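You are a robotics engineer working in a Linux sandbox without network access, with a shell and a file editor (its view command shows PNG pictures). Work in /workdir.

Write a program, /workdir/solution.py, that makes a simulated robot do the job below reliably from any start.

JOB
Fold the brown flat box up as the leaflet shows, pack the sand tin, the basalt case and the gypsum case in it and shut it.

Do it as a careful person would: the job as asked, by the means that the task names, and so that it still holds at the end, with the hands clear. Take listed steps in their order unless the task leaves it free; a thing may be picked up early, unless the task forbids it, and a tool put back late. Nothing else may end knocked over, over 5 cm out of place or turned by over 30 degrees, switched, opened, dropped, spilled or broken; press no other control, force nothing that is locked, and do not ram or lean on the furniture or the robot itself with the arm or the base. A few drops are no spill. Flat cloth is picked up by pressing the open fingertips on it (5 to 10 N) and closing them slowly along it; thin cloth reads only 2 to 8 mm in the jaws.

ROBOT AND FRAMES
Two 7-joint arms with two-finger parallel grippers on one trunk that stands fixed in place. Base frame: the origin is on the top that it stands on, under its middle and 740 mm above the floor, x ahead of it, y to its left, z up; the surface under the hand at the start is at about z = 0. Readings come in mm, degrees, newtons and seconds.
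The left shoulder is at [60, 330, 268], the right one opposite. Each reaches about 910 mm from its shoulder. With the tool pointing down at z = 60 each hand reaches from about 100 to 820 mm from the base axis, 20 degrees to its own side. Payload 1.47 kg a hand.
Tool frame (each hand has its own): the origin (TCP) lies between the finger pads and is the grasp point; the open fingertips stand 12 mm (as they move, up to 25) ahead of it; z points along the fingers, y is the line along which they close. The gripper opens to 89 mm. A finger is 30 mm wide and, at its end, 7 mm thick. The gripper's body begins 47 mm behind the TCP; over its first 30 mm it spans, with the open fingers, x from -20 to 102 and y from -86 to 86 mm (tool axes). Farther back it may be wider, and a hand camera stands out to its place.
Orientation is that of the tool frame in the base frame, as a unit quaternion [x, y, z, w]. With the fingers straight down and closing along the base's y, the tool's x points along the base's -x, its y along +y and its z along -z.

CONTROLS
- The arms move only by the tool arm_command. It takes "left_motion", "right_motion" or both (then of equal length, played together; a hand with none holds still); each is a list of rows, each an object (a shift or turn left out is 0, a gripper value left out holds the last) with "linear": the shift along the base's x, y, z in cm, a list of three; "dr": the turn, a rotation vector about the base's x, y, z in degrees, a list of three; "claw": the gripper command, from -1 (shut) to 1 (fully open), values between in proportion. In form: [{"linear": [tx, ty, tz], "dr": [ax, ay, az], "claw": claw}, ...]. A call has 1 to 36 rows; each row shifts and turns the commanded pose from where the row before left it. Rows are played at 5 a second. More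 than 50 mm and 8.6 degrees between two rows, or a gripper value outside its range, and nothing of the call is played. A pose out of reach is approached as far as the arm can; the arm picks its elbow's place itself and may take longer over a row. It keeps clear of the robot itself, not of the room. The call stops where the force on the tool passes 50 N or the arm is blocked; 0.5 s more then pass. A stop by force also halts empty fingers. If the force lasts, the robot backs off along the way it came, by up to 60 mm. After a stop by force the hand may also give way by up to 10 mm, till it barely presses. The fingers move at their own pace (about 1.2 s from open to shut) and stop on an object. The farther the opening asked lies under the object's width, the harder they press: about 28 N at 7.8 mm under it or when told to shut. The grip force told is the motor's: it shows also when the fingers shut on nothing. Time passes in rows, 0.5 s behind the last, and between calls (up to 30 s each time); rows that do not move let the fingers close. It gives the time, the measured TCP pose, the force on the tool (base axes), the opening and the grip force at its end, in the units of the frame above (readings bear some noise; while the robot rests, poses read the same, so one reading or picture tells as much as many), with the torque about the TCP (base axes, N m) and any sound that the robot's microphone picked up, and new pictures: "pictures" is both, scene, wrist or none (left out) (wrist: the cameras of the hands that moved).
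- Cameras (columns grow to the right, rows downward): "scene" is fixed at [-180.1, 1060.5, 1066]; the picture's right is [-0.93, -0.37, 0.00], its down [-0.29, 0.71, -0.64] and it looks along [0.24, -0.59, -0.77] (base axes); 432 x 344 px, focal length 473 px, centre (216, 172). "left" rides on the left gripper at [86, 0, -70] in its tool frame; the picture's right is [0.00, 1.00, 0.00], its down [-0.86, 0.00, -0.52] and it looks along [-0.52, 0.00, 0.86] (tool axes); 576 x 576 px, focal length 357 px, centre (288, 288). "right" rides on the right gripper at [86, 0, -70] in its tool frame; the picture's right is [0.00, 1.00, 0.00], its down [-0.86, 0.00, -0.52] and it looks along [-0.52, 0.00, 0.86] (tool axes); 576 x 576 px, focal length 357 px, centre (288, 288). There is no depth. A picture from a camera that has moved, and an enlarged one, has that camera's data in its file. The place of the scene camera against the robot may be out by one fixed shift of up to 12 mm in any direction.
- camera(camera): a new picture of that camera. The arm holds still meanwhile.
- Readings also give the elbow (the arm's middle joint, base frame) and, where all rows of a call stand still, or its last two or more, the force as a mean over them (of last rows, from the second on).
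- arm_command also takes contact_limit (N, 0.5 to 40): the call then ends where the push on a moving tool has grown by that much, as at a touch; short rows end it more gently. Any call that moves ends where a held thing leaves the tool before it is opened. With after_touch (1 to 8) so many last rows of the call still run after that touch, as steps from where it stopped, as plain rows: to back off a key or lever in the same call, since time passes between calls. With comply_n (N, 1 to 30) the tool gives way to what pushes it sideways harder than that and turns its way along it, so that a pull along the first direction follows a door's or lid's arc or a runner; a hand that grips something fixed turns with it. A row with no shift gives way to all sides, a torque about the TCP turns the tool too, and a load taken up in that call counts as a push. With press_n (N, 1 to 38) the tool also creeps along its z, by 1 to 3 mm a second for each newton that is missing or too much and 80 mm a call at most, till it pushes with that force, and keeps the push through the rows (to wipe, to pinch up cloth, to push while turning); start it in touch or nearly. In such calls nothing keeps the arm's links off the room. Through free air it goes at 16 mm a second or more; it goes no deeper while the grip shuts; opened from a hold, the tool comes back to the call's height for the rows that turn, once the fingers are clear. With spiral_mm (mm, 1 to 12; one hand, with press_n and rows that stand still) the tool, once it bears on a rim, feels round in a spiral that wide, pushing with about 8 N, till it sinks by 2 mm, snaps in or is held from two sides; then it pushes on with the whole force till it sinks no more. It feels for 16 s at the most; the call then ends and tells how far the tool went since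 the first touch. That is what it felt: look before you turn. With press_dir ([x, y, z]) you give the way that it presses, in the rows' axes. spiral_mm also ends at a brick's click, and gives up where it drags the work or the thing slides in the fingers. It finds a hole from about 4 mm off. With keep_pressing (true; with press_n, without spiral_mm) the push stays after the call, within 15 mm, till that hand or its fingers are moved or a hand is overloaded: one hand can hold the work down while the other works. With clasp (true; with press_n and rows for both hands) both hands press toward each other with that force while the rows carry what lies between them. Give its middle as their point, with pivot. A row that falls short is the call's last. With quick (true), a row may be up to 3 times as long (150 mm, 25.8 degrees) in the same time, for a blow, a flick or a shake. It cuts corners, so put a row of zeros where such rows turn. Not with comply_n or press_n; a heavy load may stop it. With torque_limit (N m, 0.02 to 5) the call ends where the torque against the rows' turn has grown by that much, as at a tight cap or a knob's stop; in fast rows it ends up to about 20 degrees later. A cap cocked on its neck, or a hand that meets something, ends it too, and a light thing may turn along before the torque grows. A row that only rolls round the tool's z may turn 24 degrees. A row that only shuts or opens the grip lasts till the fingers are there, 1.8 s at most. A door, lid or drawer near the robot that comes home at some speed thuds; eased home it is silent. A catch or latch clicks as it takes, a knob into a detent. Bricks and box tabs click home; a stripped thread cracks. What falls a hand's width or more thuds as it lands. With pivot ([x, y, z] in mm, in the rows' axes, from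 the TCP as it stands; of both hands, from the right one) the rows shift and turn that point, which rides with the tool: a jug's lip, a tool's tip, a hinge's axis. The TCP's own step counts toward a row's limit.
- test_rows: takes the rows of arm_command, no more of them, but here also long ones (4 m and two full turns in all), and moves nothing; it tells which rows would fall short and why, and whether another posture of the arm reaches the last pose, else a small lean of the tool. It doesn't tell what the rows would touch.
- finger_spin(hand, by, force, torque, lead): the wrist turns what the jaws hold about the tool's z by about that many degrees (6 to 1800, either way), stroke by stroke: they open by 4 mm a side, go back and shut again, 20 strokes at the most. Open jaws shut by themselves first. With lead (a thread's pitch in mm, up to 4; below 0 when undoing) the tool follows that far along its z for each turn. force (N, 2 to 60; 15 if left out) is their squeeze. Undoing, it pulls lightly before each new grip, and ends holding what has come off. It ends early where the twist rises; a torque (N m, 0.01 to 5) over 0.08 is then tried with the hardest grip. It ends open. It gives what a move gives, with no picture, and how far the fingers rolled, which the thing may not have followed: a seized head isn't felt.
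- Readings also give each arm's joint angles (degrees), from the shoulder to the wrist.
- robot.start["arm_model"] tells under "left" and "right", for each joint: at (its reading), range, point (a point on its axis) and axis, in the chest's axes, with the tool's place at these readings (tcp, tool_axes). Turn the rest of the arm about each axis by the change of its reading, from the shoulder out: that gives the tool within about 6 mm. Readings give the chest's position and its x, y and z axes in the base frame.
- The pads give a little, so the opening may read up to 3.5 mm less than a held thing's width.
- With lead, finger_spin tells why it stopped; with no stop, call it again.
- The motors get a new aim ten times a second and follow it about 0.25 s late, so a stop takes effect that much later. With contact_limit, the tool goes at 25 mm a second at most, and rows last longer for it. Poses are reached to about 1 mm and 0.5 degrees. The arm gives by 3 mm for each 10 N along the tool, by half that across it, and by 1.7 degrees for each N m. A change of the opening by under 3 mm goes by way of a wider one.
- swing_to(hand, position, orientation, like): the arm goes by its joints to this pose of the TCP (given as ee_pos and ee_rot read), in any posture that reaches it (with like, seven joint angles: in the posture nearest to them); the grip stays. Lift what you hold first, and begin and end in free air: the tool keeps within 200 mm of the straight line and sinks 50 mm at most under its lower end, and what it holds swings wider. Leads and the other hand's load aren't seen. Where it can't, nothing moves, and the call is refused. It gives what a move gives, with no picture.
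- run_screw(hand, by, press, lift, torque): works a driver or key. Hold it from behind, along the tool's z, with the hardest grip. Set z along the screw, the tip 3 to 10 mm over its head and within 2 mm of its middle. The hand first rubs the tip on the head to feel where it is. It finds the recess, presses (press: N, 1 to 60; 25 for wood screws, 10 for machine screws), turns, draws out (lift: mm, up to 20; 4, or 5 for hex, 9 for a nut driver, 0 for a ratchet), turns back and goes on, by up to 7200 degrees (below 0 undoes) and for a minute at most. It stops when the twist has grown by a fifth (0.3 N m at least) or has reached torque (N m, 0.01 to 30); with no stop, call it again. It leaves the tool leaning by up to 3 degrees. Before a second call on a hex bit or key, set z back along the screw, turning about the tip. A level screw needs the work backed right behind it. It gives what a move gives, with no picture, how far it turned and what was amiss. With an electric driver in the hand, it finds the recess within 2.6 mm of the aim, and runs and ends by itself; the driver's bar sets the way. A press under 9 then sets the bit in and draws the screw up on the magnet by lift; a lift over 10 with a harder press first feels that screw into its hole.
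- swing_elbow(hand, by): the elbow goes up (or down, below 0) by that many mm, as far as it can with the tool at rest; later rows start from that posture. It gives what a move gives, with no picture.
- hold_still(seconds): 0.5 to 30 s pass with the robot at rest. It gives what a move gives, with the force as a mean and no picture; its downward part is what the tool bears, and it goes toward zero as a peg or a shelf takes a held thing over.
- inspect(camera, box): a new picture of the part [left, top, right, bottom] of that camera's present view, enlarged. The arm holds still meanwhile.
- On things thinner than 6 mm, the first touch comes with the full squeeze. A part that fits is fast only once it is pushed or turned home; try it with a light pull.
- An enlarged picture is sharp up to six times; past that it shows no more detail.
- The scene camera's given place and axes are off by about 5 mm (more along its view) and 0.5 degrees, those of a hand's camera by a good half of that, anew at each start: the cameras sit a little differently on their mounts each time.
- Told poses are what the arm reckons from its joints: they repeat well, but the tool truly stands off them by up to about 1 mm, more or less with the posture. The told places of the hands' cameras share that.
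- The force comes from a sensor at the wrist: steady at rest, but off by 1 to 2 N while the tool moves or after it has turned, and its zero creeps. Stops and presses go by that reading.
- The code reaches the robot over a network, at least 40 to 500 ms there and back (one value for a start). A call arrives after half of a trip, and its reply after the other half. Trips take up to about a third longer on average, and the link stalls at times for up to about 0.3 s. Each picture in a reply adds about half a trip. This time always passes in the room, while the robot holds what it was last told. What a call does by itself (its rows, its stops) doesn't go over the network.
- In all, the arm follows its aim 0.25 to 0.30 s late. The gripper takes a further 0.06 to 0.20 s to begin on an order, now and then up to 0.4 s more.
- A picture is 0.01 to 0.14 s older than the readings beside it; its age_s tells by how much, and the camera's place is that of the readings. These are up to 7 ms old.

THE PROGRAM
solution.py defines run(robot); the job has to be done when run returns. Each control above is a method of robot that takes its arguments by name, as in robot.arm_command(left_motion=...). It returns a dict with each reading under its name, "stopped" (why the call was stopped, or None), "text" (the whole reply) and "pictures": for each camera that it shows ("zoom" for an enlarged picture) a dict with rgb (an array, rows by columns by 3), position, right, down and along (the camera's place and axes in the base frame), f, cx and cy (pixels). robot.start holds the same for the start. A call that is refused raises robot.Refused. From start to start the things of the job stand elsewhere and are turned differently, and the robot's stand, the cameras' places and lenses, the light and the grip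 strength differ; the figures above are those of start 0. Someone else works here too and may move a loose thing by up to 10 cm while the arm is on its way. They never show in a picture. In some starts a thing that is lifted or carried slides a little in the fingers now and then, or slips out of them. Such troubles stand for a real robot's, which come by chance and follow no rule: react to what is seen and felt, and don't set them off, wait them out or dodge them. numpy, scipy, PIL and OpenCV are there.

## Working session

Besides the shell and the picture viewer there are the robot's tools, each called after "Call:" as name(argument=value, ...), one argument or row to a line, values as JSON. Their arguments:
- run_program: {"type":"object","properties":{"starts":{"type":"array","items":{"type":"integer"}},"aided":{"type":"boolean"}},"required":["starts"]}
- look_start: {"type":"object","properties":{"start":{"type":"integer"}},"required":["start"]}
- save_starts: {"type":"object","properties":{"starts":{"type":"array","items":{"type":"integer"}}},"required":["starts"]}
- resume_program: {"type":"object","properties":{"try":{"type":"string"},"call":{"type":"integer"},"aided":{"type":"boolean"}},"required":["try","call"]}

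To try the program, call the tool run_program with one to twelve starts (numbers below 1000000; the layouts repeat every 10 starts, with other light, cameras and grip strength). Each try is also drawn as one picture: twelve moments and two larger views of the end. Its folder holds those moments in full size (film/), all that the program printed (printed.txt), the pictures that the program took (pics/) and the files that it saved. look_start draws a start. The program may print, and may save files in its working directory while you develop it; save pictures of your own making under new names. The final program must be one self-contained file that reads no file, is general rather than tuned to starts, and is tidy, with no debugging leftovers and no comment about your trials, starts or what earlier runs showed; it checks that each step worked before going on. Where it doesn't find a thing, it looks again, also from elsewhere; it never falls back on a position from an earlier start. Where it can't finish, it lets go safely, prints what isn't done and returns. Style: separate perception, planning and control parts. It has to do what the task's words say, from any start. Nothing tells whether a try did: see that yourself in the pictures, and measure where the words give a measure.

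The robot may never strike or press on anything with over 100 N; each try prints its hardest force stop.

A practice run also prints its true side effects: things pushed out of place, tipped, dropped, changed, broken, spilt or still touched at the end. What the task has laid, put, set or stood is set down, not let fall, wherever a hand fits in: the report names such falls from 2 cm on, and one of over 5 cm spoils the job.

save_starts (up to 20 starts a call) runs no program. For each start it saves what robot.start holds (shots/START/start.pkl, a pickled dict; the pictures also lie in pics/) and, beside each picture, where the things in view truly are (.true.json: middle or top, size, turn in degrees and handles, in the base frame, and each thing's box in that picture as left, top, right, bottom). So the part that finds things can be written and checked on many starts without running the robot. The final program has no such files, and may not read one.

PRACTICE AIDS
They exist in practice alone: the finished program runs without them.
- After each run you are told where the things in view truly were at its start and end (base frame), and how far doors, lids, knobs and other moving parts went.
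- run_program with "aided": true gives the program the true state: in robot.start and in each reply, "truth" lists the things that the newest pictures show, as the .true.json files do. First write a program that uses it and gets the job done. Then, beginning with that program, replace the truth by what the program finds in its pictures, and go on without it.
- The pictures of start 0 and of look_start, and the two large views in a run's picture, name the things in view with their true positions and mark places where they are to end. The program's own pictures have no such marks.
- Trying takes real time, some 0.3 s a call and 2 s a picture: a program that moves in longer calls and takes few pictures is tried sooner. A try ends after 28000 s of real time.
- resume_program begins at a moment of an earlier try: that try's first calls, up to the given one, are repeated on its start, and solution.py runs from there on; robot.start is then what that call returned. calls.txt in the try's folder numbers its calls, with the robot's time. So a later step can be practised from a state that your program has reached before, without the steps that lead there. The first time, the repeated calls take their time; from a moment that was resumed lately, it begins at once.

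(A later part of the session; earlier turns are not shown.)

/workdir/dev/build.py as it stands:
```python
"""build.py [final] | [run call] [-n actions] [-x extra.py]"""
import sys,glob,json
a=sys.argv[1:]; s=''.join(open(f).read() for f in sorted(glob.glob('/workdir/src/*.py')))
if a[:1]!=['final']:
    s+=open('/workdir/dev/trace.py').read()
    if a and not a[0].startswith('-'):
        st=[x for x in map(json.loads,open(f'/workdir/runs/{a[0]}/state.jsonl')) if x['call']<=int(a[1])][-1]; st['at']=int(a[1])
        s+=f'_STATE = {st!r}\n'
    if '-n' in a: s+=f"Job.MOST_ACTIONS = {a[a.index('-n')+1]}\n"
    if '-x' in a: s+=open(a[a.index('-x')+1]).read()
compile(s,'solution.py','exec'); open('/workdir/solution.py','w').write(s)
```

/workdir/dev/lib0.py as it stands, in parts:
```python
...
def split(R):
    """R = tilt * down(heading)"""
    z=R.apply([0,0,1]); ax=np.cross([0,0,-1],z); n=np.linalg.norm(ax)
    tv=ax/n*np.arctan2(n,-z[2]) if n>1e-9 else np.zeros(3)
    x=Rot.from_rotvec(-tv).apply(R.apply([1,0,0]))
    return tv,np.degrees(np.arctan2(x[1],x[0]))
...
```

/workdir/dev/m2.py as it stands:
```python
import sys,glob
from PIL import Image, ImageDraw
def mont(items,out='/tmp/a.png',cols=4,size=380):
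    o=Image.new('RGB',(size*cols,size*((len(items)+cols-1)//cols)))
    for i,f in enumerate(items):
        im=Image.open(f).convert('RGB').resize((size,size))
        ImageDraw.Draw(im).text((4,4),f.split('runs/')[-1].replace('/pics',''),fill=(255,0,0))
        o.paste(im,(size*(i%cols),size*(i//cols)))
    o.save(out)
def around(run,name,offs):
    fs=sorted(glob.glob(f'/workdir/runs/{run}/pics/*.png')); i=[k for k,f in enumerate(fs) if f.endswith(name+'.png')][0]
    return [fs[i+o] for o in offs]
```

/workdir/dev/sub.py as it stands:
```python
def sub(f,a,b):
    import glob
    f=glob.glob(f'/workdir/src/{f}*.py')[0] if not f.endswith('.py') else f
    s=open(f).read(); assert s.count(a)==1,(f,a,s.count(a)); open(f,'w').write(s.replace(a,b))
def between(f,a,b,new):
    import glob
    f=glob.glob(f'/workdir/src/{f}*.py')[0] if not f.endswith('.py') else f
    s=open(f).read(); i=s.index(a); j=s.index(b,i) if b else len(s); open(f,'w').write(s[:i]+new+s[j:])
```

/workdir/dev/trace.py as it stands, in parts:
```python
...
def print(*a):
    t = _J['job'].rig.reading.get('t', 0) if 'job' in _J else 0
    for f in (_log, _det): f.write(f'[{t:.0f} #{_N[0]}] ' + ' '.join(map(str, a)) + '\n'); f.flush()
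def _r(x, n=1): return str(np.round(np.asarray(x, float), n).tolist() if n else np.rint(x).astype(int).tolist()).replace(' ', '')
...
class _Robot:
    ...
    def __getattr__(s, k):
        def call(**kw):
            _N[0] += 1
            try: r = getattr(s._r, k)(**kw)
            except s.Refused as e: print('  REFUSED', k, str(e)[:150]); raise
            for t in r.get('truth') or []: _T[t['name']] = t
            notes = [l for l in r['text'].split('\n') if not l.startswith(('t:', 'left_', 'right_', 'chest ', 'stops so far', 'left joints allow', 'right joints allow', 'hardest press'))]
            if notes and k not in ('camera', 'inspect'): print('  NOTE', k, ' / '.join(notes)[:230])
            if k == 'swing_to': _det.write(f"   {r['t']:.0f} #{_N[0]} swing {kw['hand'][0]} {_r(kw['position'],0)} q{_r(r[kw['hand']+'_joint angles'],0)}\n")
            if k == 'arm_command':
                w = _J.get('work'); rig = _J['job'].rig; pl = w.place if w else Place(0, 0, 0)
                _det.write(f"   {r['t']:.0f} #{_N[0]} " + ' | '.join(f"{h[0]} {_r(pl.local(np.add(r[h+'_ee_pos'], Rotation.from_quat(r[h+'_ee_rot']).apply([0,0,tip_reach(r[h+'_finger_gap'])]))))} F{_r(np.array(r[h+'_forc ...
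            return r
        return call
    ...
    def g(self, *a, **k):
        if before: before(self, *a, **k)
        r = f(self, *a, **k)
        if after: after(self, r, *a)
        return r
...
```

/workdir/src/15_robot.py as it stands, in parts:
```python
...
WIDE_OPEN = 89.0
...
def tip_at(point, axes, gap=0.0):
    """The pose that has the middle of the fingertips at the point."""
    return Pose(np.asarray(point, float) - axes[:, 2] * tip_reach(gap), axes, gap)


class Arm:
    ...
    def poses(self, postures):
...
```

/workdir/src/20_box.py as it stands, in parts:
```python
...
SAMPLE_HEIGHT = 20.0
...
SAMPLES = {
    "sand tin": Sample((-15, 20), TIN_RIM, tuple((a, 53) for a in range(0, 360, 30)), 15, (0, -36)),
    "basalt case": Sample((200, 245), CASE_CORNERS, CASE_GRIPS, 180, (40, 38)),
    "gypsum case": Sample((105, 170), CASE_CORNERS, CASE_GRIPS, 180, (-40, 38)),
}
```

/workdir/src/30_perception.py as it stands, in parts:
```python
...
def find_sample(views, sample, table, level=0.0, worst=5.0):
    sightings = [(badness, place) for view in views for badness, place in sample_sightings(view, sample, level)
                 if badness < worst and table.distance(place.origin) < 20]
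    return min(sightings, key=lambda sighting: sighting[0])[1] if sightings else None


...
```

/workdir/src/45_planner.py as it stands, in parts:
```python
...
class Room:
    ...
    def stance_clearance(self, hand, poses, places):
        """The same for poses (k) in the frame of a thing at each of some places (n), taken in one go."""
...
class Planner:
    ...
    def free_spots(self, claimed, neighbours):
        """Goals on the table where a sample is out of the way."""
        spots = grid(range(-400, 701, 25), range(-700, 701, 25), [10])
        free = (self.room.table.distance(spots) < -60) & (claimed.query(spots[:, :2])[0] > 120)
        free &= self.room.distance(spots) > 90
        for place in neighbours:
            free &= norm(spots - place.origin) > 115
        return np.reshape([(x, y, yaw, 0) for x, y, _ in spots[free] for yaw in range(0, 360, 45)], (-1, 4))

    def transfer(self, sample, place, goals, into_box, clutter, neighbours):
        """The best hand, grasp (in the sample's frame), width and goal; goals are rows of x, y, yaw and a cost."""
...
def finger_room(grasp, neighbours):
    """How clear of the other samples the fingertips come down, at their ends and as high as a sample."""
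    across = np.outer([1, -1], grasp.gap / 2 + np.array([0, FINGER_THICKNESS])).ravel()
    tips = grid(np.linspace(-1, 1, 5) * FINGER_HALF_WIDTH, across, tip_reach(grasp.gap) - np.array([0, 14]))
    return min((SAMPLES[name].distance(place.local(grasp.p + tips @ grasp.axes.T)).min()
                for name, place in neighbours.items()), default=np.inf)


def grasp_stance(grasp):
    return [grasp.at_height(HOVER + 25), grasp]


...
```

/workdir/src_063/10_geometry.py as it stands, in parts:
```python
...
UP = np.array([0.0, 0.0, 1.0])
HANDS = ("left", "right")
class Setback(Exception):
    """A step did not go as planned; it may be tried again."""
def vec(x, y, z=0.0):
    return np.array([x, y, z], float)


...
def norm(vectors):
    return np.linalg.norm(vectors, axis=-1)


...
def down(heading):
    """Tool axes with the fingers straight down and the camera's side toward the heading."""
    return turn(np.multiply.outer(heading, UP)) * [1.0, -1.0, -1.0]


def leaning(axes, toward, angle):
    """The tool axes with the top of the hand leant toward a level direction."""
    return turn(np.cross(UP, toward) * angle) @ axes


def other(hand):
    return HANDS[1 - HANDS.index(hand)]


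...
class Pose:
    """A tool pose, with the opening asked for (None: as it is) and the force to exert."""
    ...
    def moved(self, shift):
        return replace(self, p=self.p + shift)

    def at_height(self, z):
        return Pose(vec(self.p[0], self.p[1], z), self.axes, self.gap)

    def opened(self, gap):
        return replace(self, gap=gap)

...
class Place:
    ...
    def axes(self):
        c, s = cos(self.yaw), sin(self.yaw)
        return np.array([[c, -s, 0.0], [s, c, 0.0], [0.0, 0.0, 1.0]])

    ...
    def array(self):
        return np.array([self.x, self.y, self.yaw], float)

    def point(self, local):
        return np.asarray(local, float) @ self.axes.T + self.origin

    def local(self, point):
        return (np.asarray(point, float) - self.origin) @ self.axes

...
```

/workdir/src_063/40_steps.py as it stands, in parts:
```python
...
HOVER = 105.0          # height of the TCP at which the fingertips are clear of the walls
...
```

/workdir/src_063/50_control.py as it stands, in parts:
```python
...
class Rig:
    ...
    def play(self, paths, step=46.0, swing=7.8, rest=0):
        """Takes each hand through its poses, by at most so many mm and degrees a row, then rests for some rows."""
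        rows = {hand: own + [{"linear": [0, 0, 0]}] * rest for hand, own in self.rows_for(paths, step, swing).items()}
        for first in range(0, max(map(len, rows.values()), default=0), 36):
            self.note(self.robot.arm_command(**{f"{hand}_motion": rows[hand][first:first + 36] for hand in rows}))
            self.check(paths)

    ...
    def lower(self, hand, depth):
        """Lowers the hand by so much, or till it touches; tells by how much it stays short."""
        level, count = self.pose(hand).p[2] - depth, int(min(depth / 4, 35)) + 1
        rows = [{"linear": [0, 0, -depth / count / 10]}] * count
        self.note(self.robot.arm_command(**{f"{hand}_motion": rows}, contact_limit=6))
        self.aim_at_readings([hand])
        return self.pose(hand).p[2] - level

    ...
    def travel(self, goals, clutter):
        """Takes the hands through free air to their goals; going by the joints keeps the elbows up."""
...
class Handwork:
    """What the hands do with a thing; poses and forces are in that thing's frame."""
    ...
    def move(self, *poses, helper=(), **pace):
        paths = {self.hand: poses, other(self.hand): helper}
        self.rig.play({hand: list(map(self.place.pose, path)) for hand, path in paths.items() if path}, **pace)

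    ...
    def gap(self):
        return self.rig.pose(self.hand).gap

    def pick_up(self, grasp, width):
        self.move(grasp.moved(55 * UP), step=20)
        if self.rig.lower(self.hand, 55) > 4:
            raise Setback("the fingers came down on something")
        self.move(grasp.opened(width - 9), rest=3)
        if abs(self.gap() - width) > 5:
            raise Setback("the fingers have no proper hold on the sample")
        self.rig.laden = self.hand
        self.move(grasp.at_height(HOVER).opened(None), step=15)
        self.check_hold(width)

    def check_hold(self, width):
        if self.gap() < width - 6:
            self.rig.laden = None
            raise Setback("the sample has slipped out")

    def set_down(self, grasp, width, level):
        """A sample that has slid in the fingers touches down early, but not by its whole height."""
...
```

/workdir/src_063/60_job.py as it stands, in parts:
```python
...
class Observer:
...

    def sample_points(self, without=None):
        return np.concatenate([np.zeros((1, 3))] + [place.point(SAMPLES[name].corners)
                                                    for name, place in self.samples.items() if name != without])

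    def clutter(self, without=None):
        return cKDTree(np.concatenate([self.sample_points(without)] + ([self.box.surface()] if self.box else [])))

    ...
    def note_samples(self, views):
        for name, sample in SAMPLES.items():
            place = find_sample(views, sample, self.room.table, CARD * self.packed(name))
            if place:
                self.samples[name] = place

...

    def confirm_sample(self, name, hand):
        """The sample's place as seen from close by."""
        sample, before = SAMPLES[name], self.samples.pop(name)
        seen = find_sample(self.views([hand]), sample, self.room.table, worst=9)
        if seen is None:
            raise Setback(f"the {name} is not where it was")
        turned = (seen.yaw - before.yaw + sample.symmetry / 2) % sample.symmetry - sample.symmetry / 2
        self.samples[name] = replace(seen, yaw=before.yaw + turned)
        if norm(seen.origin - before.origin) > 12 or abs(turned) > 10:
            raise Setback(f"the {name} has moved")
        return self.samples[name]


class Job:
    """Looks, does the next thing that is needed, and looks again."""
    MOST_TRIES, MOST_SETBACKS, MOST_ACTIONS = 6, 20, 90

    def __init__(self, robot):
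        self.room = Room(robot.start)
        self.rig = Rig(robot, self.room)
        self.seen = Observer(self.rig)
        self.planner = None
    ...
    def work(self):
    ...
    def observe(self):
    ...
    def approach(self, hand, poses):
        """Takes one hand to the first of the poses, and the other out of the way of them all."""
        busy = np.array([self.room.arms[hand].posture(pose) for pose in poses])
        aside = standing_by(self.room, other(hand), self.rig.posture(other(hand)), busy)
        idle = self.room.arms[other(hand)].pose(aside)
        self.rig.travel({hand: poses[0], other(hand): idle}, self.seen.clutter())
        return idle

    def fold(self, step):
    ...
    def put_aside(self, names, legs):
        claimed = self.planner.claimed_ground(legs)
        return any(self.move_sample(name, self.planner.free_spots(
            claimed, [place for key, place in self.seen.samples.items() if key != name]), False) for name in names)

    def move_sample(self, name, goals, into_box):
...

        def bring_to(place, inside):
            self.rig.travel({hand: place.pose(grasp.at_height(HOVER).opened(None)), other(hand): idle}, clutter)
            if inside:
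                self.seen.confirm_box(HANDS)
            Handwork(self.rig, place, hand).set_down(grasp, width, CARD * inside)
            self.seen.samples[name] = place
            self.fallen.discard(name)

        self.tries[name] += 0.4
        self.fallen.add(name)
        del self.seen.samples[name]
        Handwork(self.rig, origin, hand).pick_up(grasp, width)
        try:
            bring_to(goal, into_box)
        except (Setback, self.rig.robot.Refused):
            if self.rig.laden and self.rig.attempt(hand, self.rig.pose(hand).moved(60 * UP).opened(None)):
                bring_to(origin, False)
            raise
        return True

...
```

```bash
cd /workdir/dev && python3 - <<'E'
from sub import *
between('60','    def sample_points(self','    def clutter(self','''    def neighbours(self, name):
        return {key: place for key, place in self.samples.items() if key != name}

    def sample_points(self, without=None):
        return np.concatenate([np.zeros((1, 3))] + [place.point(SAMPLES[name].corners)
                                                    for name, place in self.neighbours(without).items()])

''')
between('60','    def confirm_sample(self','class Job:','''    def confirm_sample(self, name, hand):
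        """Notes the sample and those beside it as seen from close by; tells whether it lies as expected."""
        sample, before, views = SAMPLES[name], self.samples.pop(name), self.views([hand])
        self.note_samples(views)
        seen = find_sample(views, sample, self.room.table, worst=9)
        if seen is None:
            raise Setback(f"the {name} is not where it was")
        turned = (seen.yaw - before.yaw + sample.symmetry / 2) % sample.symmetry - sample.symmetry / 2
        self.samples[name] = replace(seen, yaw=before.yaw + turned)
        return norm(seen.origin - before.origin) < 12 and abs(turned) < 10


''')
sub('60','''        idle = self.room.arms[other(hand)].pose(aside)
        self.rig.travel({hand: poses[0], other(hand): idle}, self.seen.clutter())
        return idle
''','''        self.rig.travel({hand: poses[0], other(hand): self.room.arms[other(hand)].pose(aside)}, self.seen.clutter())
''')
between('60','        return any(self.move_sample(name, self.planner.free_spots(','        def bring_to(','''        return any(self.move_sample(name, self.planner.free_spots(claimed, self.seen.neighbours(name)), False)
                   for name in names)

    def reach_for(self, name, goals, into_box):
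        """Brings a hand over the sample till a close look bears the plan out; gives that plan, if there is one."""
        places = self.seen.samples
        for _ in range(3):
            plan = self.planner.transfer(SAMPLES[name], places[name], goals, into_box,
                                         self.seen.clutter(without=name), self.seen.neighbours(name))
            if plan is None:
                return None
            hand, grasp, _, goal = plan
            self.approach(hand, [place.pose(pose) for place in (places[name], goal)
                                 for pose in grasp_stance(grasp.opened(WIDE_OPEN))])
            as_planned = self.seen.confirm_sample(name, hand)
            if as_planned and finger_room(places[name].pose(grasp), self.seen.neighbours(name)) > 0:
                return plan
        raise Setback(f"the {name} does not lie as it seemed")

    def move_sample(self, name, goals, into_box):
        """Takes the sample to the best of the goals; tells whether a hand can."""
        plan = self.reach_for(name, goals, into_box)
        if plan is None:
            return False
        hand, grasp, width, goal = plan
        clutter, idle = self.seen.clutter(without=name), self.rig.pose(other(hand)).opened(None)

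''')
sub('60','''        del self.seen.samples[name]
        Handwork(self.rig, origin''','''        origin = self.seen.samples.pop(name)
        Handwork(self.rig, origin''')
sub('45','        for place in neighbours:\n','        for place in neighbours.values():\n')
sub('trace.py','''for h in HANDS if h + '_motion' in kw) + '\\n')''','''for h in HANDS if h + '_motion' in kw) + ''.join(f" | idle F{_r(r[h+'_force'],0)}" for h in HANDS if h + '_motion' not in kw) + '\\n')''')
E
cat > x6.py <<'E'
Job.MOST_SETBACKS=6; Job.MOST_TRIES=6; Job.MOST_ACTIONS=10
def _stage(job,name,by,off,dyaw,level=0,wide=True):
    job.observe(); o=job.seen; g=o.samples[by]
    s=SAMPLES[name]
    if name!='sand tin': s=replace(s,grips=tuple(x for x in s.grips if (x[1]>60)==wide))
    goals=np.array([(*g.point(vec(*off))[:2],g.yaw+dyaw+k,0) for k in (0,180)])
    hand,grasp,width,goal=job.planner.transfer(s,o.samples[name],goals,False,o.clutter(name),o.neighbours(name))
    job.approach(hand,[o.samples[name].pose(p) for p in grasp_stance(grasp.opened(WIDE_OPEN))]); o.confirm_sample(name,hand)
    Handwork(job.rig,o.samples.pop(name),hand).pick_up(grasp,width)
    job.rig.travel({hand:goal.pose(grasp.at_height(HOVER).opened(None)),other(hand):job.rig.pose(other(hand)).opened(None)},o.clutter())
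    Handwork(job.rig,goal,hand).set_down(grasp,width,level); job.fallen.add(name); job.tries.clear()
    print('STAGED',name,off,dyaw,level)
class _Done(Exception): pass
def _until_packed(job):
    def stop(step): raise _Done
    job.fold=stop
    try: job.work()
    except _Done: print('PACKED',{n[:3]:_r(job.seen.box.place.local(p.origin)[:2],0) for n,p in job.seen.samples.items()}); return True
def _out(job,name,place):
    assert job.move_sample(name,np.array([(*place[:2],place[2]+k,0) for k in (0,180)],float),False)
E
cat x6.py > x6a.py; cat >> x6a.py <<'E'
def _main(job):
    _stage(job,'basalt case','gypsum case',(0,-54),0)
    if not _until_packed(job): return
    _out(job,'gypsum case',(275,-574,45)); _out(job,'basalt case',(375,-499,0))
    _stage(job,'basalt case','gypsum case',(0,-68),45)
    _until_packed(job)
E
cd .. && python3 dev/build.py 061_start162 640 -x dev/x6a.py && sed -n 71,75p runs/061_start162/log.txt | cut -c1-100
```

```text
[1415 #624] PICK_UP r [179,101,4] 53 lean 0
[1426 #632] SET_DOWN r [174,137,368] 53 lean 0
[1443 #641] look [179,101,188] agree 0.95
[1453 #647] PICK_UP r [375,-499,0] 48 lean 0
[1472 #658] SET_DOWN r [145,58,368] 48 lean 0
```

```bash
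cd /workdir && python3 dev/build.py 061_start162 641 -x dev/x6a.py && sed -n 640,643p runs/061_start162/calls.txt
```

```text
640 1442.9 s camera
641 1443.1 s camera
642 1446.4 s swing_to
643 1448.0 s swing_to
```

Call:
resume_program(
  try="061_start162",
  call=641,
)

```text
start 162: the program ran to its end; ended at 2019 s after 349 calls; force stops 0; side effects: none; picture: runs/064_start162/film.png
truly, at the start (base frame, mm): brown flat box middle [127.0, -156.0, 2.0], turned 176.0 degrees; sand tin middle [253.0, 82.0, 10.0], turned -75.0 degrees; basalt case middle [144.0, 137.0, 10.0], turned 160.0 degrees; gypsum case middle [148.0, 239.0, 10.0], turned 36.0 degrees; box leaflet middle [420.0, -145.0, 133.0], turned -85.0 degrees; brown flat box left side middle [242.0, -165.0, 2.0], turned to 0.0 degrees (shut 90.0, open 0.0); brown flat box left front ear middle [251.0, -43.0, 2.0], turned to -0.0 degrees (shut 90.0, open 0.0); brown flat box inner wall middle [140.0, 18.0, 2.0], turned to 0.0 degrees (shut 90.0, open 0.0); brown flat box wall top middle [138.0, -9.0, 2.0], turned to -0.0 degrees (shut 90.0, open 0.0); brown flat box front wall middle [136.0, -36.0, 2.0], turned to -0.0 degrees (shut 90.0, open 0.0); brown flat box left lid wing middle [215.0, -403.0, 2.0], turned to 0.0 degrees (shut 90.0, open 0.0); brown flat box back wall middle [118.0, -277.0, 2.0], turned to -0.0 degrees (shut 90.0, open 0.0)
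truly, at the end (base frame, mm): brown flat box middle [180.0, 98.0, 2.0], turned 172.0 degrees; sand tin middle [185.0, 135.0, 13.0], turned 172.0 degrees; brown flat box inside top [180.0, 97.0, 3.0], turned 172.0 degrees; basalt case middle [136.0, 67.0, 13.0], turned -8.0 degrees; gypsum case middle [213.0, 56.0, 13.0], turned -8.0 degrees; brown flat box lid flap middle [149.0, -117.0, 198.0], turned to 86.5 degrees (shut 90.0, open 0.0); brown flat box lid middle [154.0, -83.0, 109.0], turned to 15.7 degrees (shut 90.0, open 0.0); brown flat box left lid wing middle [250.0, -84.0, 122.0], turned to 65.5 degrees (shut 90.0, open 0.0); brown flat box right lid wing middle [61.0, -57.0, 121.0], turned to 61.4 degrees (shut 90.0, open 0.0); brown flat box wall top middle [194.0, 191.0, 50.0], turned to 82.3 degrees (shut 90.0, open 0.0); brown flat box inner wall middle [193.0, 187.0, 27.0], turned to 96.7 degrees (shut 90.0, open 0.0); brown flat box front wall middle [194.0, 194.0, 26.0], turned to 89.5 degrees (shut 90.0, open 0.0); brown flat box left front ear middle [255.0, 182.0, 26.0], turned to 89.6 degrees (shut 90.0, open 0.0); brown flat box left side middle [271.0, 85.0, 26.0], turned to 89.5 degrees (shut 90.0, open 0.0); brown flat box right side middle [89.0, 112.0, 26.0], turned to 89.6 degrees (shut 90.0, open 0.0); brown flat box back wall middle [164.0, -15.0, 17.0], turned to 40.9 degrees (shut 90.0, open 0.0)
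truly, parts that move: brown flat box left side turns from 90 (shut) to 0 (open) degrees: 0 at the start, 0 to 146.9 on the way, 89.5 at the end; brown flat box left front ear turns from 90 (shut) to 0 (open) degrees: -0 at the start, -29 to 166.4 on the way, 89.6 at the end; brown flat box inner wall turns from 90 (shut) to 0 (open) degrees: 0 at the start, 0 to 109.1 on the way, 96.7 at the end; brown flat box wall top turns from 90 (shut) to 0 (open) degrees: -0 at the start, -0 to 97 on the way, 82.3 at the end; brown flat box front wall turns from 90 (shut) to 0 (open) degrees: -0 at the start, -0.1 to 90.5 on the way, 89.5 at the end; brown flat box left lid wing turns from 90 (shut) to 0 (open) degrees: 0 at the start, 0 to 123.7 on the way, 65.5 at the end; brown flat box back wall turns from 90 (shut) to 0 (open) degrees: -0 at the start, -0.4 to 90.5 on the way, 40.9 at the end; brown flat box lid turns from 90 (shut) to 0 (open) degrees: 0 at the start, -1 to 34.9 on the way, 15.7 at the end
```

```bash
cd /workdir && grep -v "as much as was asked\|look \[" runs/064_start162/log.txt | cut -c1-150; cat >> dev/m2.py <<'E'
def closeups(run):
    fs=sorted(glob.glob(f'/workdir/runs/{run}/pics/*.png'),key=lambda f:int(f.split('/')[-1].split('_')[0])); n=[int(f.split('/')[-1].split('_')[0]) for f in fs]
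    return [f for f,k in zip(fs,n) if k and not any(0<abs(k-j)<=2 for j in n) and n.count(k)==1]
E
cd dev; python3 -c "
from m2 import *
c=closeups('064_start162'); print(len(c)); mont(c,cols=5,size=280)"
```

```text
[1453 #650] PICK_UP r [375,-500,-1] 70 lean 0
[1465 #657] SET_DOWN r [313,-613,45] 70 lean 0
[1473 #660] STAGED basalt case (0, -54) 0 0
[1552 #714] CARRY r [92,0] -> [180,100,172]
[1588 #731] PICK_UP r [314,-614,45] 70 lean 0
[1598 #737] SET_DOWN r [350,-675,45] 70 lean 0
[1623 #752] PICK_UP r [351,-674,45] 48 lean 0
[1642 #761] SET_DOWN r [135,67,352] 48 lean 0
[1665 #774] PICK_UP r [275,-574,45] 48 lean 0
[1682 #783] SET_DOWN r [214,56,352] 48 lean 0
[1699 #791] PACKED {'san': '[1,-37]', 'bas': '[41,39]', 'gyp': '[-40,38]'}
[1708 #795] PICK_UP r [217,56,352] 48 lean 0
[1726 #802] SET_DOWN r [275,-574,45] 48 lean 0
[1740 #809] PICK_UP r [132,69,-8] 48 lean 0
[1758 #817] SET_DOWN r [375,-499,0] 48 lean 0
[1785 #832] PICK_UP r [378,-498,0] 70 lean 0
[1799 #839] SET_DOWN r [323,-622,90] 70 lean 0
[1807 #842] STAGED basalt case (0, -68) 45 0
[1872 #894] PICK_UP r [324,-621,90] 48 lean 0
[1887 #903] SET_DOWN r [135,67,172] 48 lean 0
[1911 #916] PICK_UP r [273,-573,46] 48 lean 0
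[1917 #919] Setback: the fingers have no proper hold on the sample
[1985 #973] PICK_UP r [273,-486,46] 48 lean 0
[2002 #982] SET_DOWN r [214,56,352] 48 lean 0
[2019 #990] PACKED {'san': '[1,-37]', 'bas': '[41,39]', 'gyp': '[-40,38]'}
[2019 #990] END ['lower the lid with its wings inside', 'shut the lid with its flap inside'] cpu 71
12
```

View /tmp/a.png

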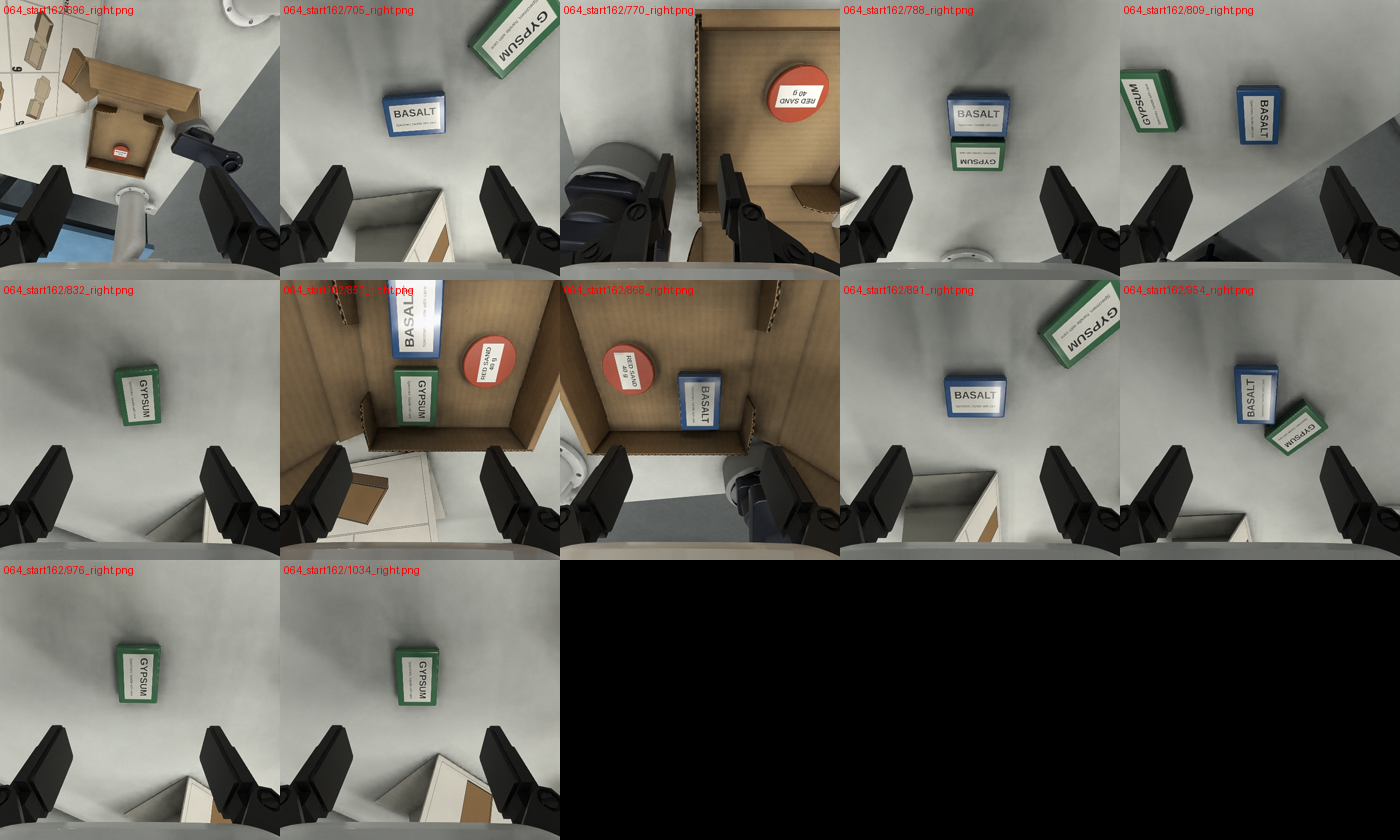

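```bash
cd /workdir/dev && cat >> x6.py <<'E'
def _roll(job,name,total,height,new_height):
    """turn the sample about the closing axis"""
    o=job.seen; hand='right'; pl=o.samples[name]; width=53 if name=='sand tin' else 70
    arm=job.room.arms[hand]; best=None
    for h in ((90,-90) if width==70 else range(0,360,30)):
        def ps(a,z,g): 
            ax=leaning(down(h),down(h)[:,0],a); return tip_at(vec(0,0,z),ax,width).opened(g)
        a,b=ps(-52,15.5,89),ps(38,0,89)
        mid=a.axes.T@(vec(0,0,height/2)-a.p); b=replace(b,p=vec(0,0,new_height/2+.5)-b.axes@mid)
        sp=job.room.stance_clearance(hand,[a,b],pl.array[None])[1][0]
        if best is None or sp>best[0]: best=sp,h,a,b
    sp,h,a,b=best; print('roll spare',sp,h)
    up=Pose(vec(0,0,130),down(h),89)
    job.approach(hand,[pl.pose(up)]); o.confirm_sample(name,hand); w=Handwork(job.rig,o.samples.pop(name),hand)
    w.move(a.moved(70*UP),step=20); w.move(a,step=8); w.move(a.opened(width-9),rest=3); w.move(a.moved(70*UP).opened(None),b.moved(60*UP).opened(None),step=12)
    job.rig.lower(hand,60); job.rig.play({hand:[job.rig.pose(hand).opened(89)]},rest=2); w.move(b.moved(80*UP),up,step=12)
    job.fallen.add(name); job.tries.clear(); print('ROLLED',name)
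E
cat x6.py > x6a.py; cat >> x6a.py <<'E'
Job.MOST_SETBACKS=1
def _main(job):
    _stage(job,'basalt case','gypsum case',(10,-38),15,level=19)
    _until_packed(job)
E
cd .. && python3 dev/build.py 061_start162 641 -x dev/x6a.py
```

```text
(no output)
```

Call:
resume_program(
  try="061_start162",
  call=641,
)

```text
start 162: the program ran to its end; ended at 1701 s after 151 calls; force stops 0; side effects: none; picture: runs/065_start162/film.png
truly, at the start (base frame, mm): brown flat box middle [127.0, -156.0, 2.0], turned 176.0 degrees; sand tin middle [253.0, 82.0, 10.0], turned -75.0 degrees; basalt case middle [144.0, 137.0, 10.0], turned 160.0 degrees; gypsum case middle [148.0, 239.0, 10.0], turned 36.0 degrees; box leaflet middle [420.0, -145.0, 133.0], turned -85.0 degrees; brown flat box left side middle [242.0, -165.0, 2.0], turned to 0.0 degrees (shut 90.0, open 0.0); brown flat box left front ear middle [251.0, -43.0, 2.0], turned to -0.0 degrees (shut 90.0, open 0.0); brown flat box inner wall middle [140.0, 18.0, 2.0], turned to 0.0 degrees (shut 90.0, open 0.0); brown flat box wall top middle [138.0, -9.0, 2.0], turned to -0.0 degrees (shut 90.0, open 0.0); brown flat box front wall middle [136.0, -36.0, 2.0], turned to -0.0 degrees (shut 90.0, open 0.0); brown flat box left lid wing middle [215.0, -403.0, 2.0], turned to 0.0 degrees (shut 90.0, open 0.0); brown flat box back wall middle [118.0, -277.0, 2.0], turned to -0.0 degrees (shut 90.0, open 0.0)
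truly, at the end (base frame, mm): brown flat box middle [180.0, 100.0, 2.0], turned 172.0 degrees; sand tin middle [184.0, 137.0, 13.0], turned 172.0 degrees; brown flat box inside top [179.0, 98.0, 3.0], turned 172.0 degrees; basalt case middle [135.0, 68.0, 13.0], turned 172.0 degrees; gypsum case middle [213.0, 58.0, 13.0], turned -8.0 degrees; brown flat box lid flap middle [149.0, -116.0, 198.0], turned to 86.5 degrees (shut 90.0, open 0.0); brown flat box lid middle [154.0, -82.0, 110.0], turned to 15.8 degrees (shut 90.0, open 0.0); brown flat box left lid wing middle [249.0, -83.0, 122.0], turned to 65.5 degrees (shut 90.0, open 0.0); brown flat box right lid wing middle [60.0, -56.0, 121.0], turned to 61.4 degrees (shut 90.0, open 0.0); brown flat box wall top middle [193.0, 192.0, 50.0], turned to 82.3 degrees (shut 90.0, open 0.0); brown flat box inner wall middle [192.0, 189.0, 27.0], turned to 96.7 degrees (shut 90.0, open 0.0); brown flat box front wall middle [193.0, 196.0, 26.0], turned to 89.5 degrees (shut 90.0, open 0.0); brown flat box left front ear middle [255.0, 183.0, 26.0], turned to 89.6 degrees (shut 90.0, open 0.0); brown flat box left side middle [270.0, 87.0, 26.0], turned to 89.5 degrees (shut 90.0, open 0.0); brown flat box right side middle [89.0, 113.0, 26.0], turned to 89.5 degrees (shut 90.0, open 0.0); brown flat box back wall middle [163.0, -14.0, 17.0], turned to 40.9 degrees (shut 90.0, open 0.0)
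truly, parts that move: brown flat box left side turns from 90 (shut) to 0 (open) degrees: 0 at the start, 0 to 89.5 on the way, 89.5 at the end; brown flat box left front ear turns from 90 (shut) to 0 (open) degrees: -0 at the start, -0 to 89.6 on the way, 89.6 at the end; brown flat box inner wall turns from 90 (shut) to 0 (open) degrees: 0 at the start, 0 to 96.7 on the way, 96.7 at the end; brown flat box wall top turns from 90 (shut) to 0 (open) degrees: -0 at the start, -0 to 82.3 on the way, 82.3 at the end; brown flat box front wall turns from 90 (shut) to 0 (open) degrees: -0 at the start, -0 to 89.5 on the way, 89.5 at the end; brown flat box left lid wing turns from 90 (shut) to 0 (open) degrees: 0 at the start, 0 to 65.5 on the way, 65.5 at the end; brown flat box back wall turns from 90 (shut) to 0 (open) degrees: -0 at the start, -0 to 41.2 on the way, 40.9 at the end; brown flat box lid flap turns from 90 (shut) to 0 (open) degrees: 86.5 at the start, 86.5 to 86.5 on the way, 86.5 at the end
```

```bash
cd /workdir/dev && cat x6.py > x6a.py; cat >> x6a.py <<'E'
Job.MOST_SETBACKS=1
def _main(job):
    _roll(job,'basalt case',90,20,48)
    _until_packed(job)
E
cd .. && python3 dev/build.py 061_start162 641 -x dev/x6a.py
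```

```text
(no output)
```

Call:
resume_program(
  try="061_start162",
  call=641,
)

```text
start 162: the program ran to its end; ended at 1649 s after 140 calls; force stops 0; side effects: none; picture: runs/066_start162/film.png
truly, at the start (base frame, mm): brown flat box middle [127.0, -156.0, 2.0], turned 176.0 degrees; sand tin middle [253.0, 82.0, 10.0], turned -75.0 degrees; basalt case middle [144.0, 137.0, 10.0], turned 160.0 degrees; gypsum case middle [148.0, 239.0, 10.0], turned 36.0 degrees; box leaflet middle [420.0, -145.0, 133.0], turned -85.0 degrees; brown flat box left side middle [242.0, -165.0, 2.0], turned to 0.0 degrees (shut 90.0, open 0.0); brown flat box left front ear middle [251.0, -43.0, 2.0], turned to -0.0 degrees (shut 90.0, open 0.0); brown flat box inner wall middle [140.0, 18.0, 2.0], turned to 0.0 degrees (shut 90.0, open 0.0); brown flat box wall top middle [138.0, -9.0, 2.0], turned to -0.0 degrees (shut 90.0, open 0.0); brown flat box front wall middle [136.0, -36.0, 2.0], turned to -0.0 degrees (shut 90.0, open 0.0); brown flat box left lid wing middle [215.0, -403.0, 2.0], turned to 0.0 degrees (shut 90.0, open 0.0); brown flat box back wall middle [118.0, -277.0, 2.0], turned to -0.0 degrees (shut 90.0, open 0.0)
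truly, at the end (base frame, mm): brown flat box middle [179.0, 101.0, 2.0], turned -172.0 degrees; sand tin middle [173.0, 137.0, 13.0], turned -172.0 degrees; brown flat box inside top [179.0, 99.0, 3.0], turned -172.0 degrees; basalt case middle [375.0, -499.0, 24.0], turned 180.0 degrees; gypsum case middle [275.0, -575.0, 10.0], turned 45.0 degrees; brown flat box lid flap middle [209.0, -114.0, 198.0], turned to 86.5 degrees (shut 90.0, open 0.0); brown flat box left lid wing middle [296.0, -55.0, 122.0], turned to 65.5 degrees (shut 90.0, open 0.0); box leaflet middle [429.0, -140.0, 133.0], turned -83.0 degrees; brown flat box wall top middle [166.0, 193.0, 50.0], turned to 82.3 degrees (shut 90.0, open 0.0); brown flat box left side middle [270.0, 113.0, 26.0], turned to 89.5 degrees (shut 90.0, open 0.0); brown flat box lid middle [204.0, -80.0, 110.0], turned to 15.8 degrees (shut 90.0, open 0.0); brown flat box inner wall middle [167.0, 189.0, 27.0], turned to 96.7 degrees (shut 90.0, open 0.0); brown flat box front wall middle [166.0, 196.0, 26.0], turned to 89.5 degrees (shut 90.0, open 0.0); brown flat box left back ear middle [256.0, 16.0, 26.0], turned to 87.5 degrees (shut 90.0, open 0.0); brown flat box right lid wing middle [107.0, -82.0, 122.0], turned to 61.4 degrees (shut 90.0, open 0.0); brown flat box right side middle [88.0, 88.0, 26.0], turned to 89.3 degrees (shut 90.0, open 0.0)
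truly, parts that move: brown flat box left side turns from 90 (shut) to 0 (open) degrees: 0 at the start, 0 to 89.5 on the way, 89.5 at the end; brown flat box left front ear turns from 90 (shut) to 0 (open) degrees: -0 at the start, -0 to 89.6 on the way, 89.6 at the end; brown flat box inner wall turns from 90 (shut) to 0 (open) degrees: 0 at the start, 0 to 96.7 on the way, 96.7 at the end; brown flat box wall top turns from 90 (shut) to 0 (open) degrees: -0 at the start, -0 to 82.3 on the way, 82.3 at the end; brown flat box front wall turns from 90 (shut) to 0 (open) degrees: -0 at the start, -0 to 89.5 on the way, 89.5 at the end; brown flat box left lid wing turns from 90 (shut) to 0 (open) degrees: 0 at the start, 0 to 65.5 on the way, 65.5 at the end; brown flat box back wall turns from 90 (shut) to 0 (open) degrees: -0 at the start, -0 to 41.2 on the way, 41.2 at the end; brown flat box lid flap turns from 90 (shut) to 0 (open) degrees: 86.5 at the start, 86.5 to 86.5 on the way, 86.5 at the end
```

```bash
cd /workdir && for r in 065 066; do grep -v "as much as was asked\|look \[" runs/${r}_start162/log.txt | cut -c1-150; done; cd dev; python3 -c "
from m2 import *
c=closeups('065_start162')[2:7]+closeups('066_start162')[2:7]; print(len(c)); mont(c,cols=5,size=280)"
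```

```text
[1452 #650] PICK_UP r [375,-500,-1] 70 lean 0
[1466 #657] SET_DOWN r [309,-595,60] 70 lean 0
[1474 #660] STAGED basalt case (10, -38) 15 19
[1549 #713] CARRY r [92,0] -> [180,100,172]
[1589 #730] PICK_UP r [327,-608,41] 70 lean 0
[1600 #736] SET_DOWN r [375,-650,45] 70 lean 0
[1626 #751] PICK_UP r [377,-651,45] 48 lean 0
[1644 #762] SET_DOWN r [135,68,352] 48 lean 0
[1667 #775] PICK_UP r [275,-574,46] 48 lean 0
[1684 #784] SET_DOWN r [214,57,352] 48 lean 0
[1701 #792] PACKED {'san': '[1,-37]', 'bas': '[41,39]', 'gyp': '[-40,38]'}
[1701 #792] END ['lower the lid with its wings inside', 'shut the lid with its flap inside'] cpu 39
[1444 #642] roll spare -24.374658487208563 -90
[1470 #654] ROLLED basalt case
[1549 #710] PICK_UP r [366,-497,-1] 48 lean 0
[1555 #713] Setback: the fingers have no proper hold on the sample
[1635 #773] PICK_UP r [365,-498,2] 48 lean 0
[1641 #776] Setback: the fingers have no proper hold on the sample
[1648 #781] END ['lower the lid with its wings inside', 'shut the lid with its flap inside', 'pack the basalt case', 'pack the gypsum case'] cpu 25
8
```

View /tmp/a.png

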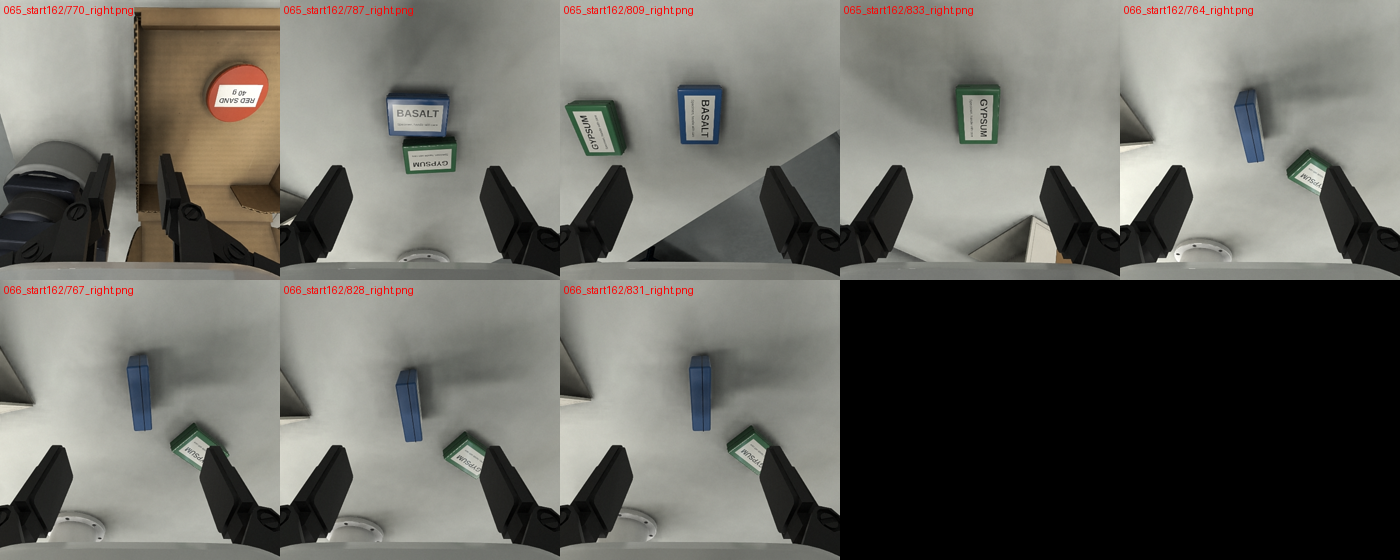

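```bash
cd /workdir/dev && python3 - <<'E'
from sub import *
sub('50','def pick_up(self, grasp, width):','def pick_up(self, grasp, width, goal):')
sub('50','''        if abs(self.gap() - width) > 5:
            raise Setback("the fingers have no proper hold on the sample")
''','''        if abs(self.gap() - width) > 5:
            self.lay_flat(grasp.moved(26 * UP), goal)
            raise Setback("the fingers have no proper hold on the sample")
''')
sub('50','''    def check_hold(self''','''    def lay_flat(self, grasp, goal):
        """Feels whether the sample stands on its edge, and if so tips it over toward the goal."""
        self.move(grasp, grasp.opened(SAMPLE_HEIGHT - 9), step=15, rest=3)
        if abs(self.gap() - SAMPLE_HEIGHT) < 5:
            across, loose = grasp.axes[:, 1] * [1, 1, 0], grasp.opened(SAMPLE_HEIGHT + 22)
            self.move(loose, loose.moved(38 * across * np.sign(across @ self.place.local(goal.origin))), step=4)

    def check_hold(self''')
sub('60','.pick_up(grasp, width)','.pick_up(grasp, width, goal)')
sub('x6.py','.pick_up(grasp,width)','.pick_up(grasp,width,goal)')
E
cat x6.py > x6a.py; cat >> x6a.py <<'E'
Job.MOST_SETBACKS=2
def _main(job):
    _until_packed(job)
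E
cd .. && grep -n "look\|ROLLED" runs/066_start162/log.txt | cut -c1-80; sed -n 653,662p runs/066_start162/calls.txt | tr '\n' ';'
```

```text
2:[1470 #654] ROLLED basalt case
3:[1477 #660] look [179,101,188] agree 0.96 FW=90 WT=85 IW=95 BW=40 L=18 F=93 LS
6:[1572 #724] look [179,101,188] agree 0.96
653 1467.2 s arm_command;654 1470.2 s arm_command;655 1472.3 s swing_to;656 1474.7 s swing_to;657 1476.3 s swing_to;658 1477.3 s arm_command;659 1477.4 s camera;660 1477.7 s camera;661 1485.0 s swing_to;662 1491.1 s swing_to;
```

```bash
cd /workdir && python3 dev/build.py 066_start162 660 -x dev/x6a.py
```

```text
(no output)
```

Call:
resume_program(
  try="066_start162",
  call=660,
)

```text
start 162: the program ran to its end; ended at 1887 s after 265 calls; force stops 0; side effects: none; picture: runs/067_start162/film.png
truly, at the start (base frame, mm): brown flat box middle [127.0, -156.0, 2.0], turned 176.0 degrees; sand tin middle [253.0, 82.0, 10.0], turned -75.0 degrees; basalt case middle [144.0, 137.0, 10.0], turned 160.0 degrees; gypsum case middle [148.0, 239.0, 10.0], turned 36.0 degrees; box leaflet middle [420.0, -145.0, 133.0], turned -85.0 degrees; brown flat box left side middle [242.0, -165.0, 2.0], turned to 0.0 degrees (shut 90.0, open 0.0); brown flat box left front ear middle [251.0, -43.0, 2.0], turned to -0.0 degrees (shut 90.0, open 0.0); brown flat box inner wall middle [140.0, 18.0, 2.0], turned to 0.0 degrees (shut 90.0, open 0.0); brown flat box wall top middle [138.0, -9.0, 2.0], turned to -0.0 degrees (shut 90.0, open 0.0); brown flat box front wall middle [136.0, -36.0, 2.0], turned to -0.0 degrees (shut 90.0, open 0.0); brown flat box left lid wing middle [215.0, -403.0, 2.0], turned to 0.0 degrees (shut 90.0, open 0.0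); brown flat box back wall middle [118.0, -277.0, 2.0], turned to -0.0 degrees (shut 90.0, open 0.0)
truly, at the end (base frame, mm): brown flat box middle [180.0, 99.0, 2.0], turned 172.0 degrees; sand tin middle [185.0, 136.0, 13.0], turned 172.0 degrees; brown flat box inside top [180.0, 98.0, 3.0], turned 172.0 degrees; basalt case middle [377.0, -487.0, 24.0], turned 178.0 degrees; gypsum case middle [214.0, 57.0, 13.0], turned -8.0 degrees; box leaflet middle [429.0, -140.0, 133.0], turned -83.0 degrees; brown flat box wall top middle [193.0, 192.0, 50.0], turned to 82.3 degrees (shut 90.0, open 0.0); brown flat box inner wall middle [193.0, 188.0, 27.0], turned to 96.7 degrees (shut 90.0, open 0.0); brown flat box left side middle [271.0, 87.0, 26.0], turned to 89.5 degrees (shut 90.0, open 0.0); brown flat box front wall middle [194.0, 195.0, 26.0], turned to 89.5 degrees (shut 90.0, open 0.0); brown flat box left lid wing middle [250.0, -83.0, 122.0], turned to 65.5 degrees (shut 90.0, open 0.0); brown flat box lid flap middle [150.0, -116.0, 198.0], turned to 86.5 degrees (shut 90.0, open 0.0); brown flat box lid middle [155.0, -82.0, 109.0], turned to 15.7 degrees (shut 90.0, open 0.0); brown flat box left back ear middle [231.0, -3.0, 26.0], turned to 87.4 degrees (shut 90.0, open 0.0); brown flat box right side middle [89.0, 112.0, 26.0], turned to 89.2 degrees (shut 90.0, open 0.0); brown flat box right lid wing middle [61.0, -57.0, 121.0], turned to 61.4 degrees (shut 90.0, open 0.0)
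truly, parts that move: brown flat box left side turns from 90 (shut) to 0 (open) degrees: 0 at the start, 0 to 89.5 on the way, 89.5 at the end; brown flat box left front ear turns from 90 (shut) to 0 (open) degrees: -0 at the start, -0 to 89.6 on the way, 89.6 at the end; brown flat box inner wall turns from 90 (shut) to 0 (open) degrees: 0 at the start, 0 to 96.7 on the way, 96.7 at the end; brown flat box wall top turns from 90 (shut) to 0 (open) degrees: -0 at the start, -0 to 82.3 on the way, 82.3 at the end; brown flat box front wall turns from 90 (shut) to 0 (open) degrees: -0 at the start, -0 to 89.5 on the way, 89.5 at the end; brown flat box left lid wing turns from 90 (shut) to 0 (open) degrees: 0 at the start, 0 to 65.5 on the way, 65.5 at the end; brown flat box back wall turns from 90 (shut) to 0 (open) degrees: -0 at the start, -0 to 41.2 on the way, 40.9 at the end; brown flat box lid flap turns from 90 (shut) to 0 (open) degrees: 86.5 at the start, 86.5 to 86.5 on the way, 86.5 at the end
```

```bash
cd /workdir && for r in 067; do grep -v "as much as was asked\|look \[" runs/${r}_start162/log.txt | cut -c1-150; done; grep -A8 -m1 PICK_UP runs/067_start162/detail.txt | cut -c1-90; cd dev; python3 -c "
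from m2 import *
c=closeups('067_start162')[1:6]; print(len(c)); mont(c,cols=5,size=280)"
```

```text
[1552 #714] PICK_UP r [365,-497,179] 48 lean 0
[1565 #719] Setback: the fingers have no proper hold on the sample
[1643 #780] PICK_UP r [366,-469,178] 48 lean 0
[1656 #785] Setback: the fingers have no proper hold on the sample
[1734 #845] PICK_UP r [275,-574,45] 48 lean 0
[1754 #856] SET_DOWN r [224,69,368] 48 lean 0
[1786 #871] CARRY r [92,0] -> [180,100,172]
[1830 #891] PICK_UP r [378,-428,-2] 70 lean 10
[1840 #897] SET_DOWN r [375,-500,0] 70 lean 10
[1867 #915] PICK_UP r [366,-513,-2] 48 lean 0
[1880 #920] Setback: the fingers have no proper hold on the sample
[1887 #925] END ['lower the lid with its wings inside', 'shut the lid with its flap inside', 'pack the basalt case'] cpu 54
[1552 #714] PICK_UP r [365,-497,179] 48 lean 0
   1554 #715 r [0.0,0.1,64.8] F[0,1,0] g69.9 q[-26,-8,-3,153,-1,35,-26] | idle F[0,0,0]
   1557 #716 r [0.1,-0.0,9.6] F[0,0,0] g69.9 q[-26,2,-3,154,0,23,-27] | idle F[0,0,0]
   1559 #717 r [0.1,0.1,3.8] F[0,0,0] g38.7 q[-26,3,-3,154,0,24,-28] | idle F[0,0,0]
   1562 #718 r [0.2,-0.0,28.7] F[0,0,0] g20.1 q[-26,-3,-3,154,0,29,-27] | idle F[0,0,0]
   1565 #719 r [0.0,-38.1,29.8] F[0,0,0] g42.3 q[-23,-5,0,157,0,29,-22] | idle F[0,0,0]
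[1565 #719] Setback: the fingers have no proper hold on the sample
   1568 #721 r [-0.0,-37.9,31.9] F[0,0,0] g56.4 q[-23,-5,0,157,0,29,-22] | idle F[0,0,0]
   1570 #722 r [0.3,-37.9,108.7] F[0,0,0] g56.4 q[-25,-18,2,153,1,46,-22] | idle F[0,0,0]
5
```

View /tmp/a.png

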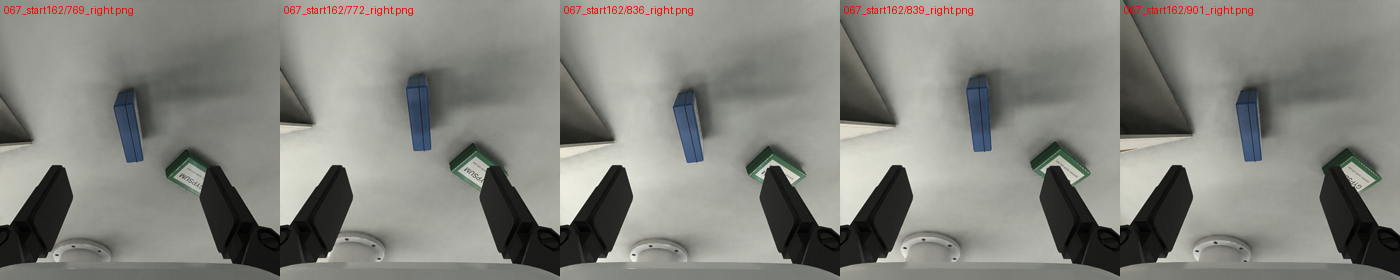

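```bash
cd /workdir/dev && python3 - <<'E'
from sub import *
sub('50','grasp.moved(26 * UP), goal','grasp.moved(39 * UP), goal')
E
cd .. && sed -i 's/^Job.MOST_SETBACKS=2/Job.MOST_SETBACKS=1/' dev/x6a.py && python3 dev/build.py 066_start162 660 -x dev/x6a.py
```

```text
(no output)
```

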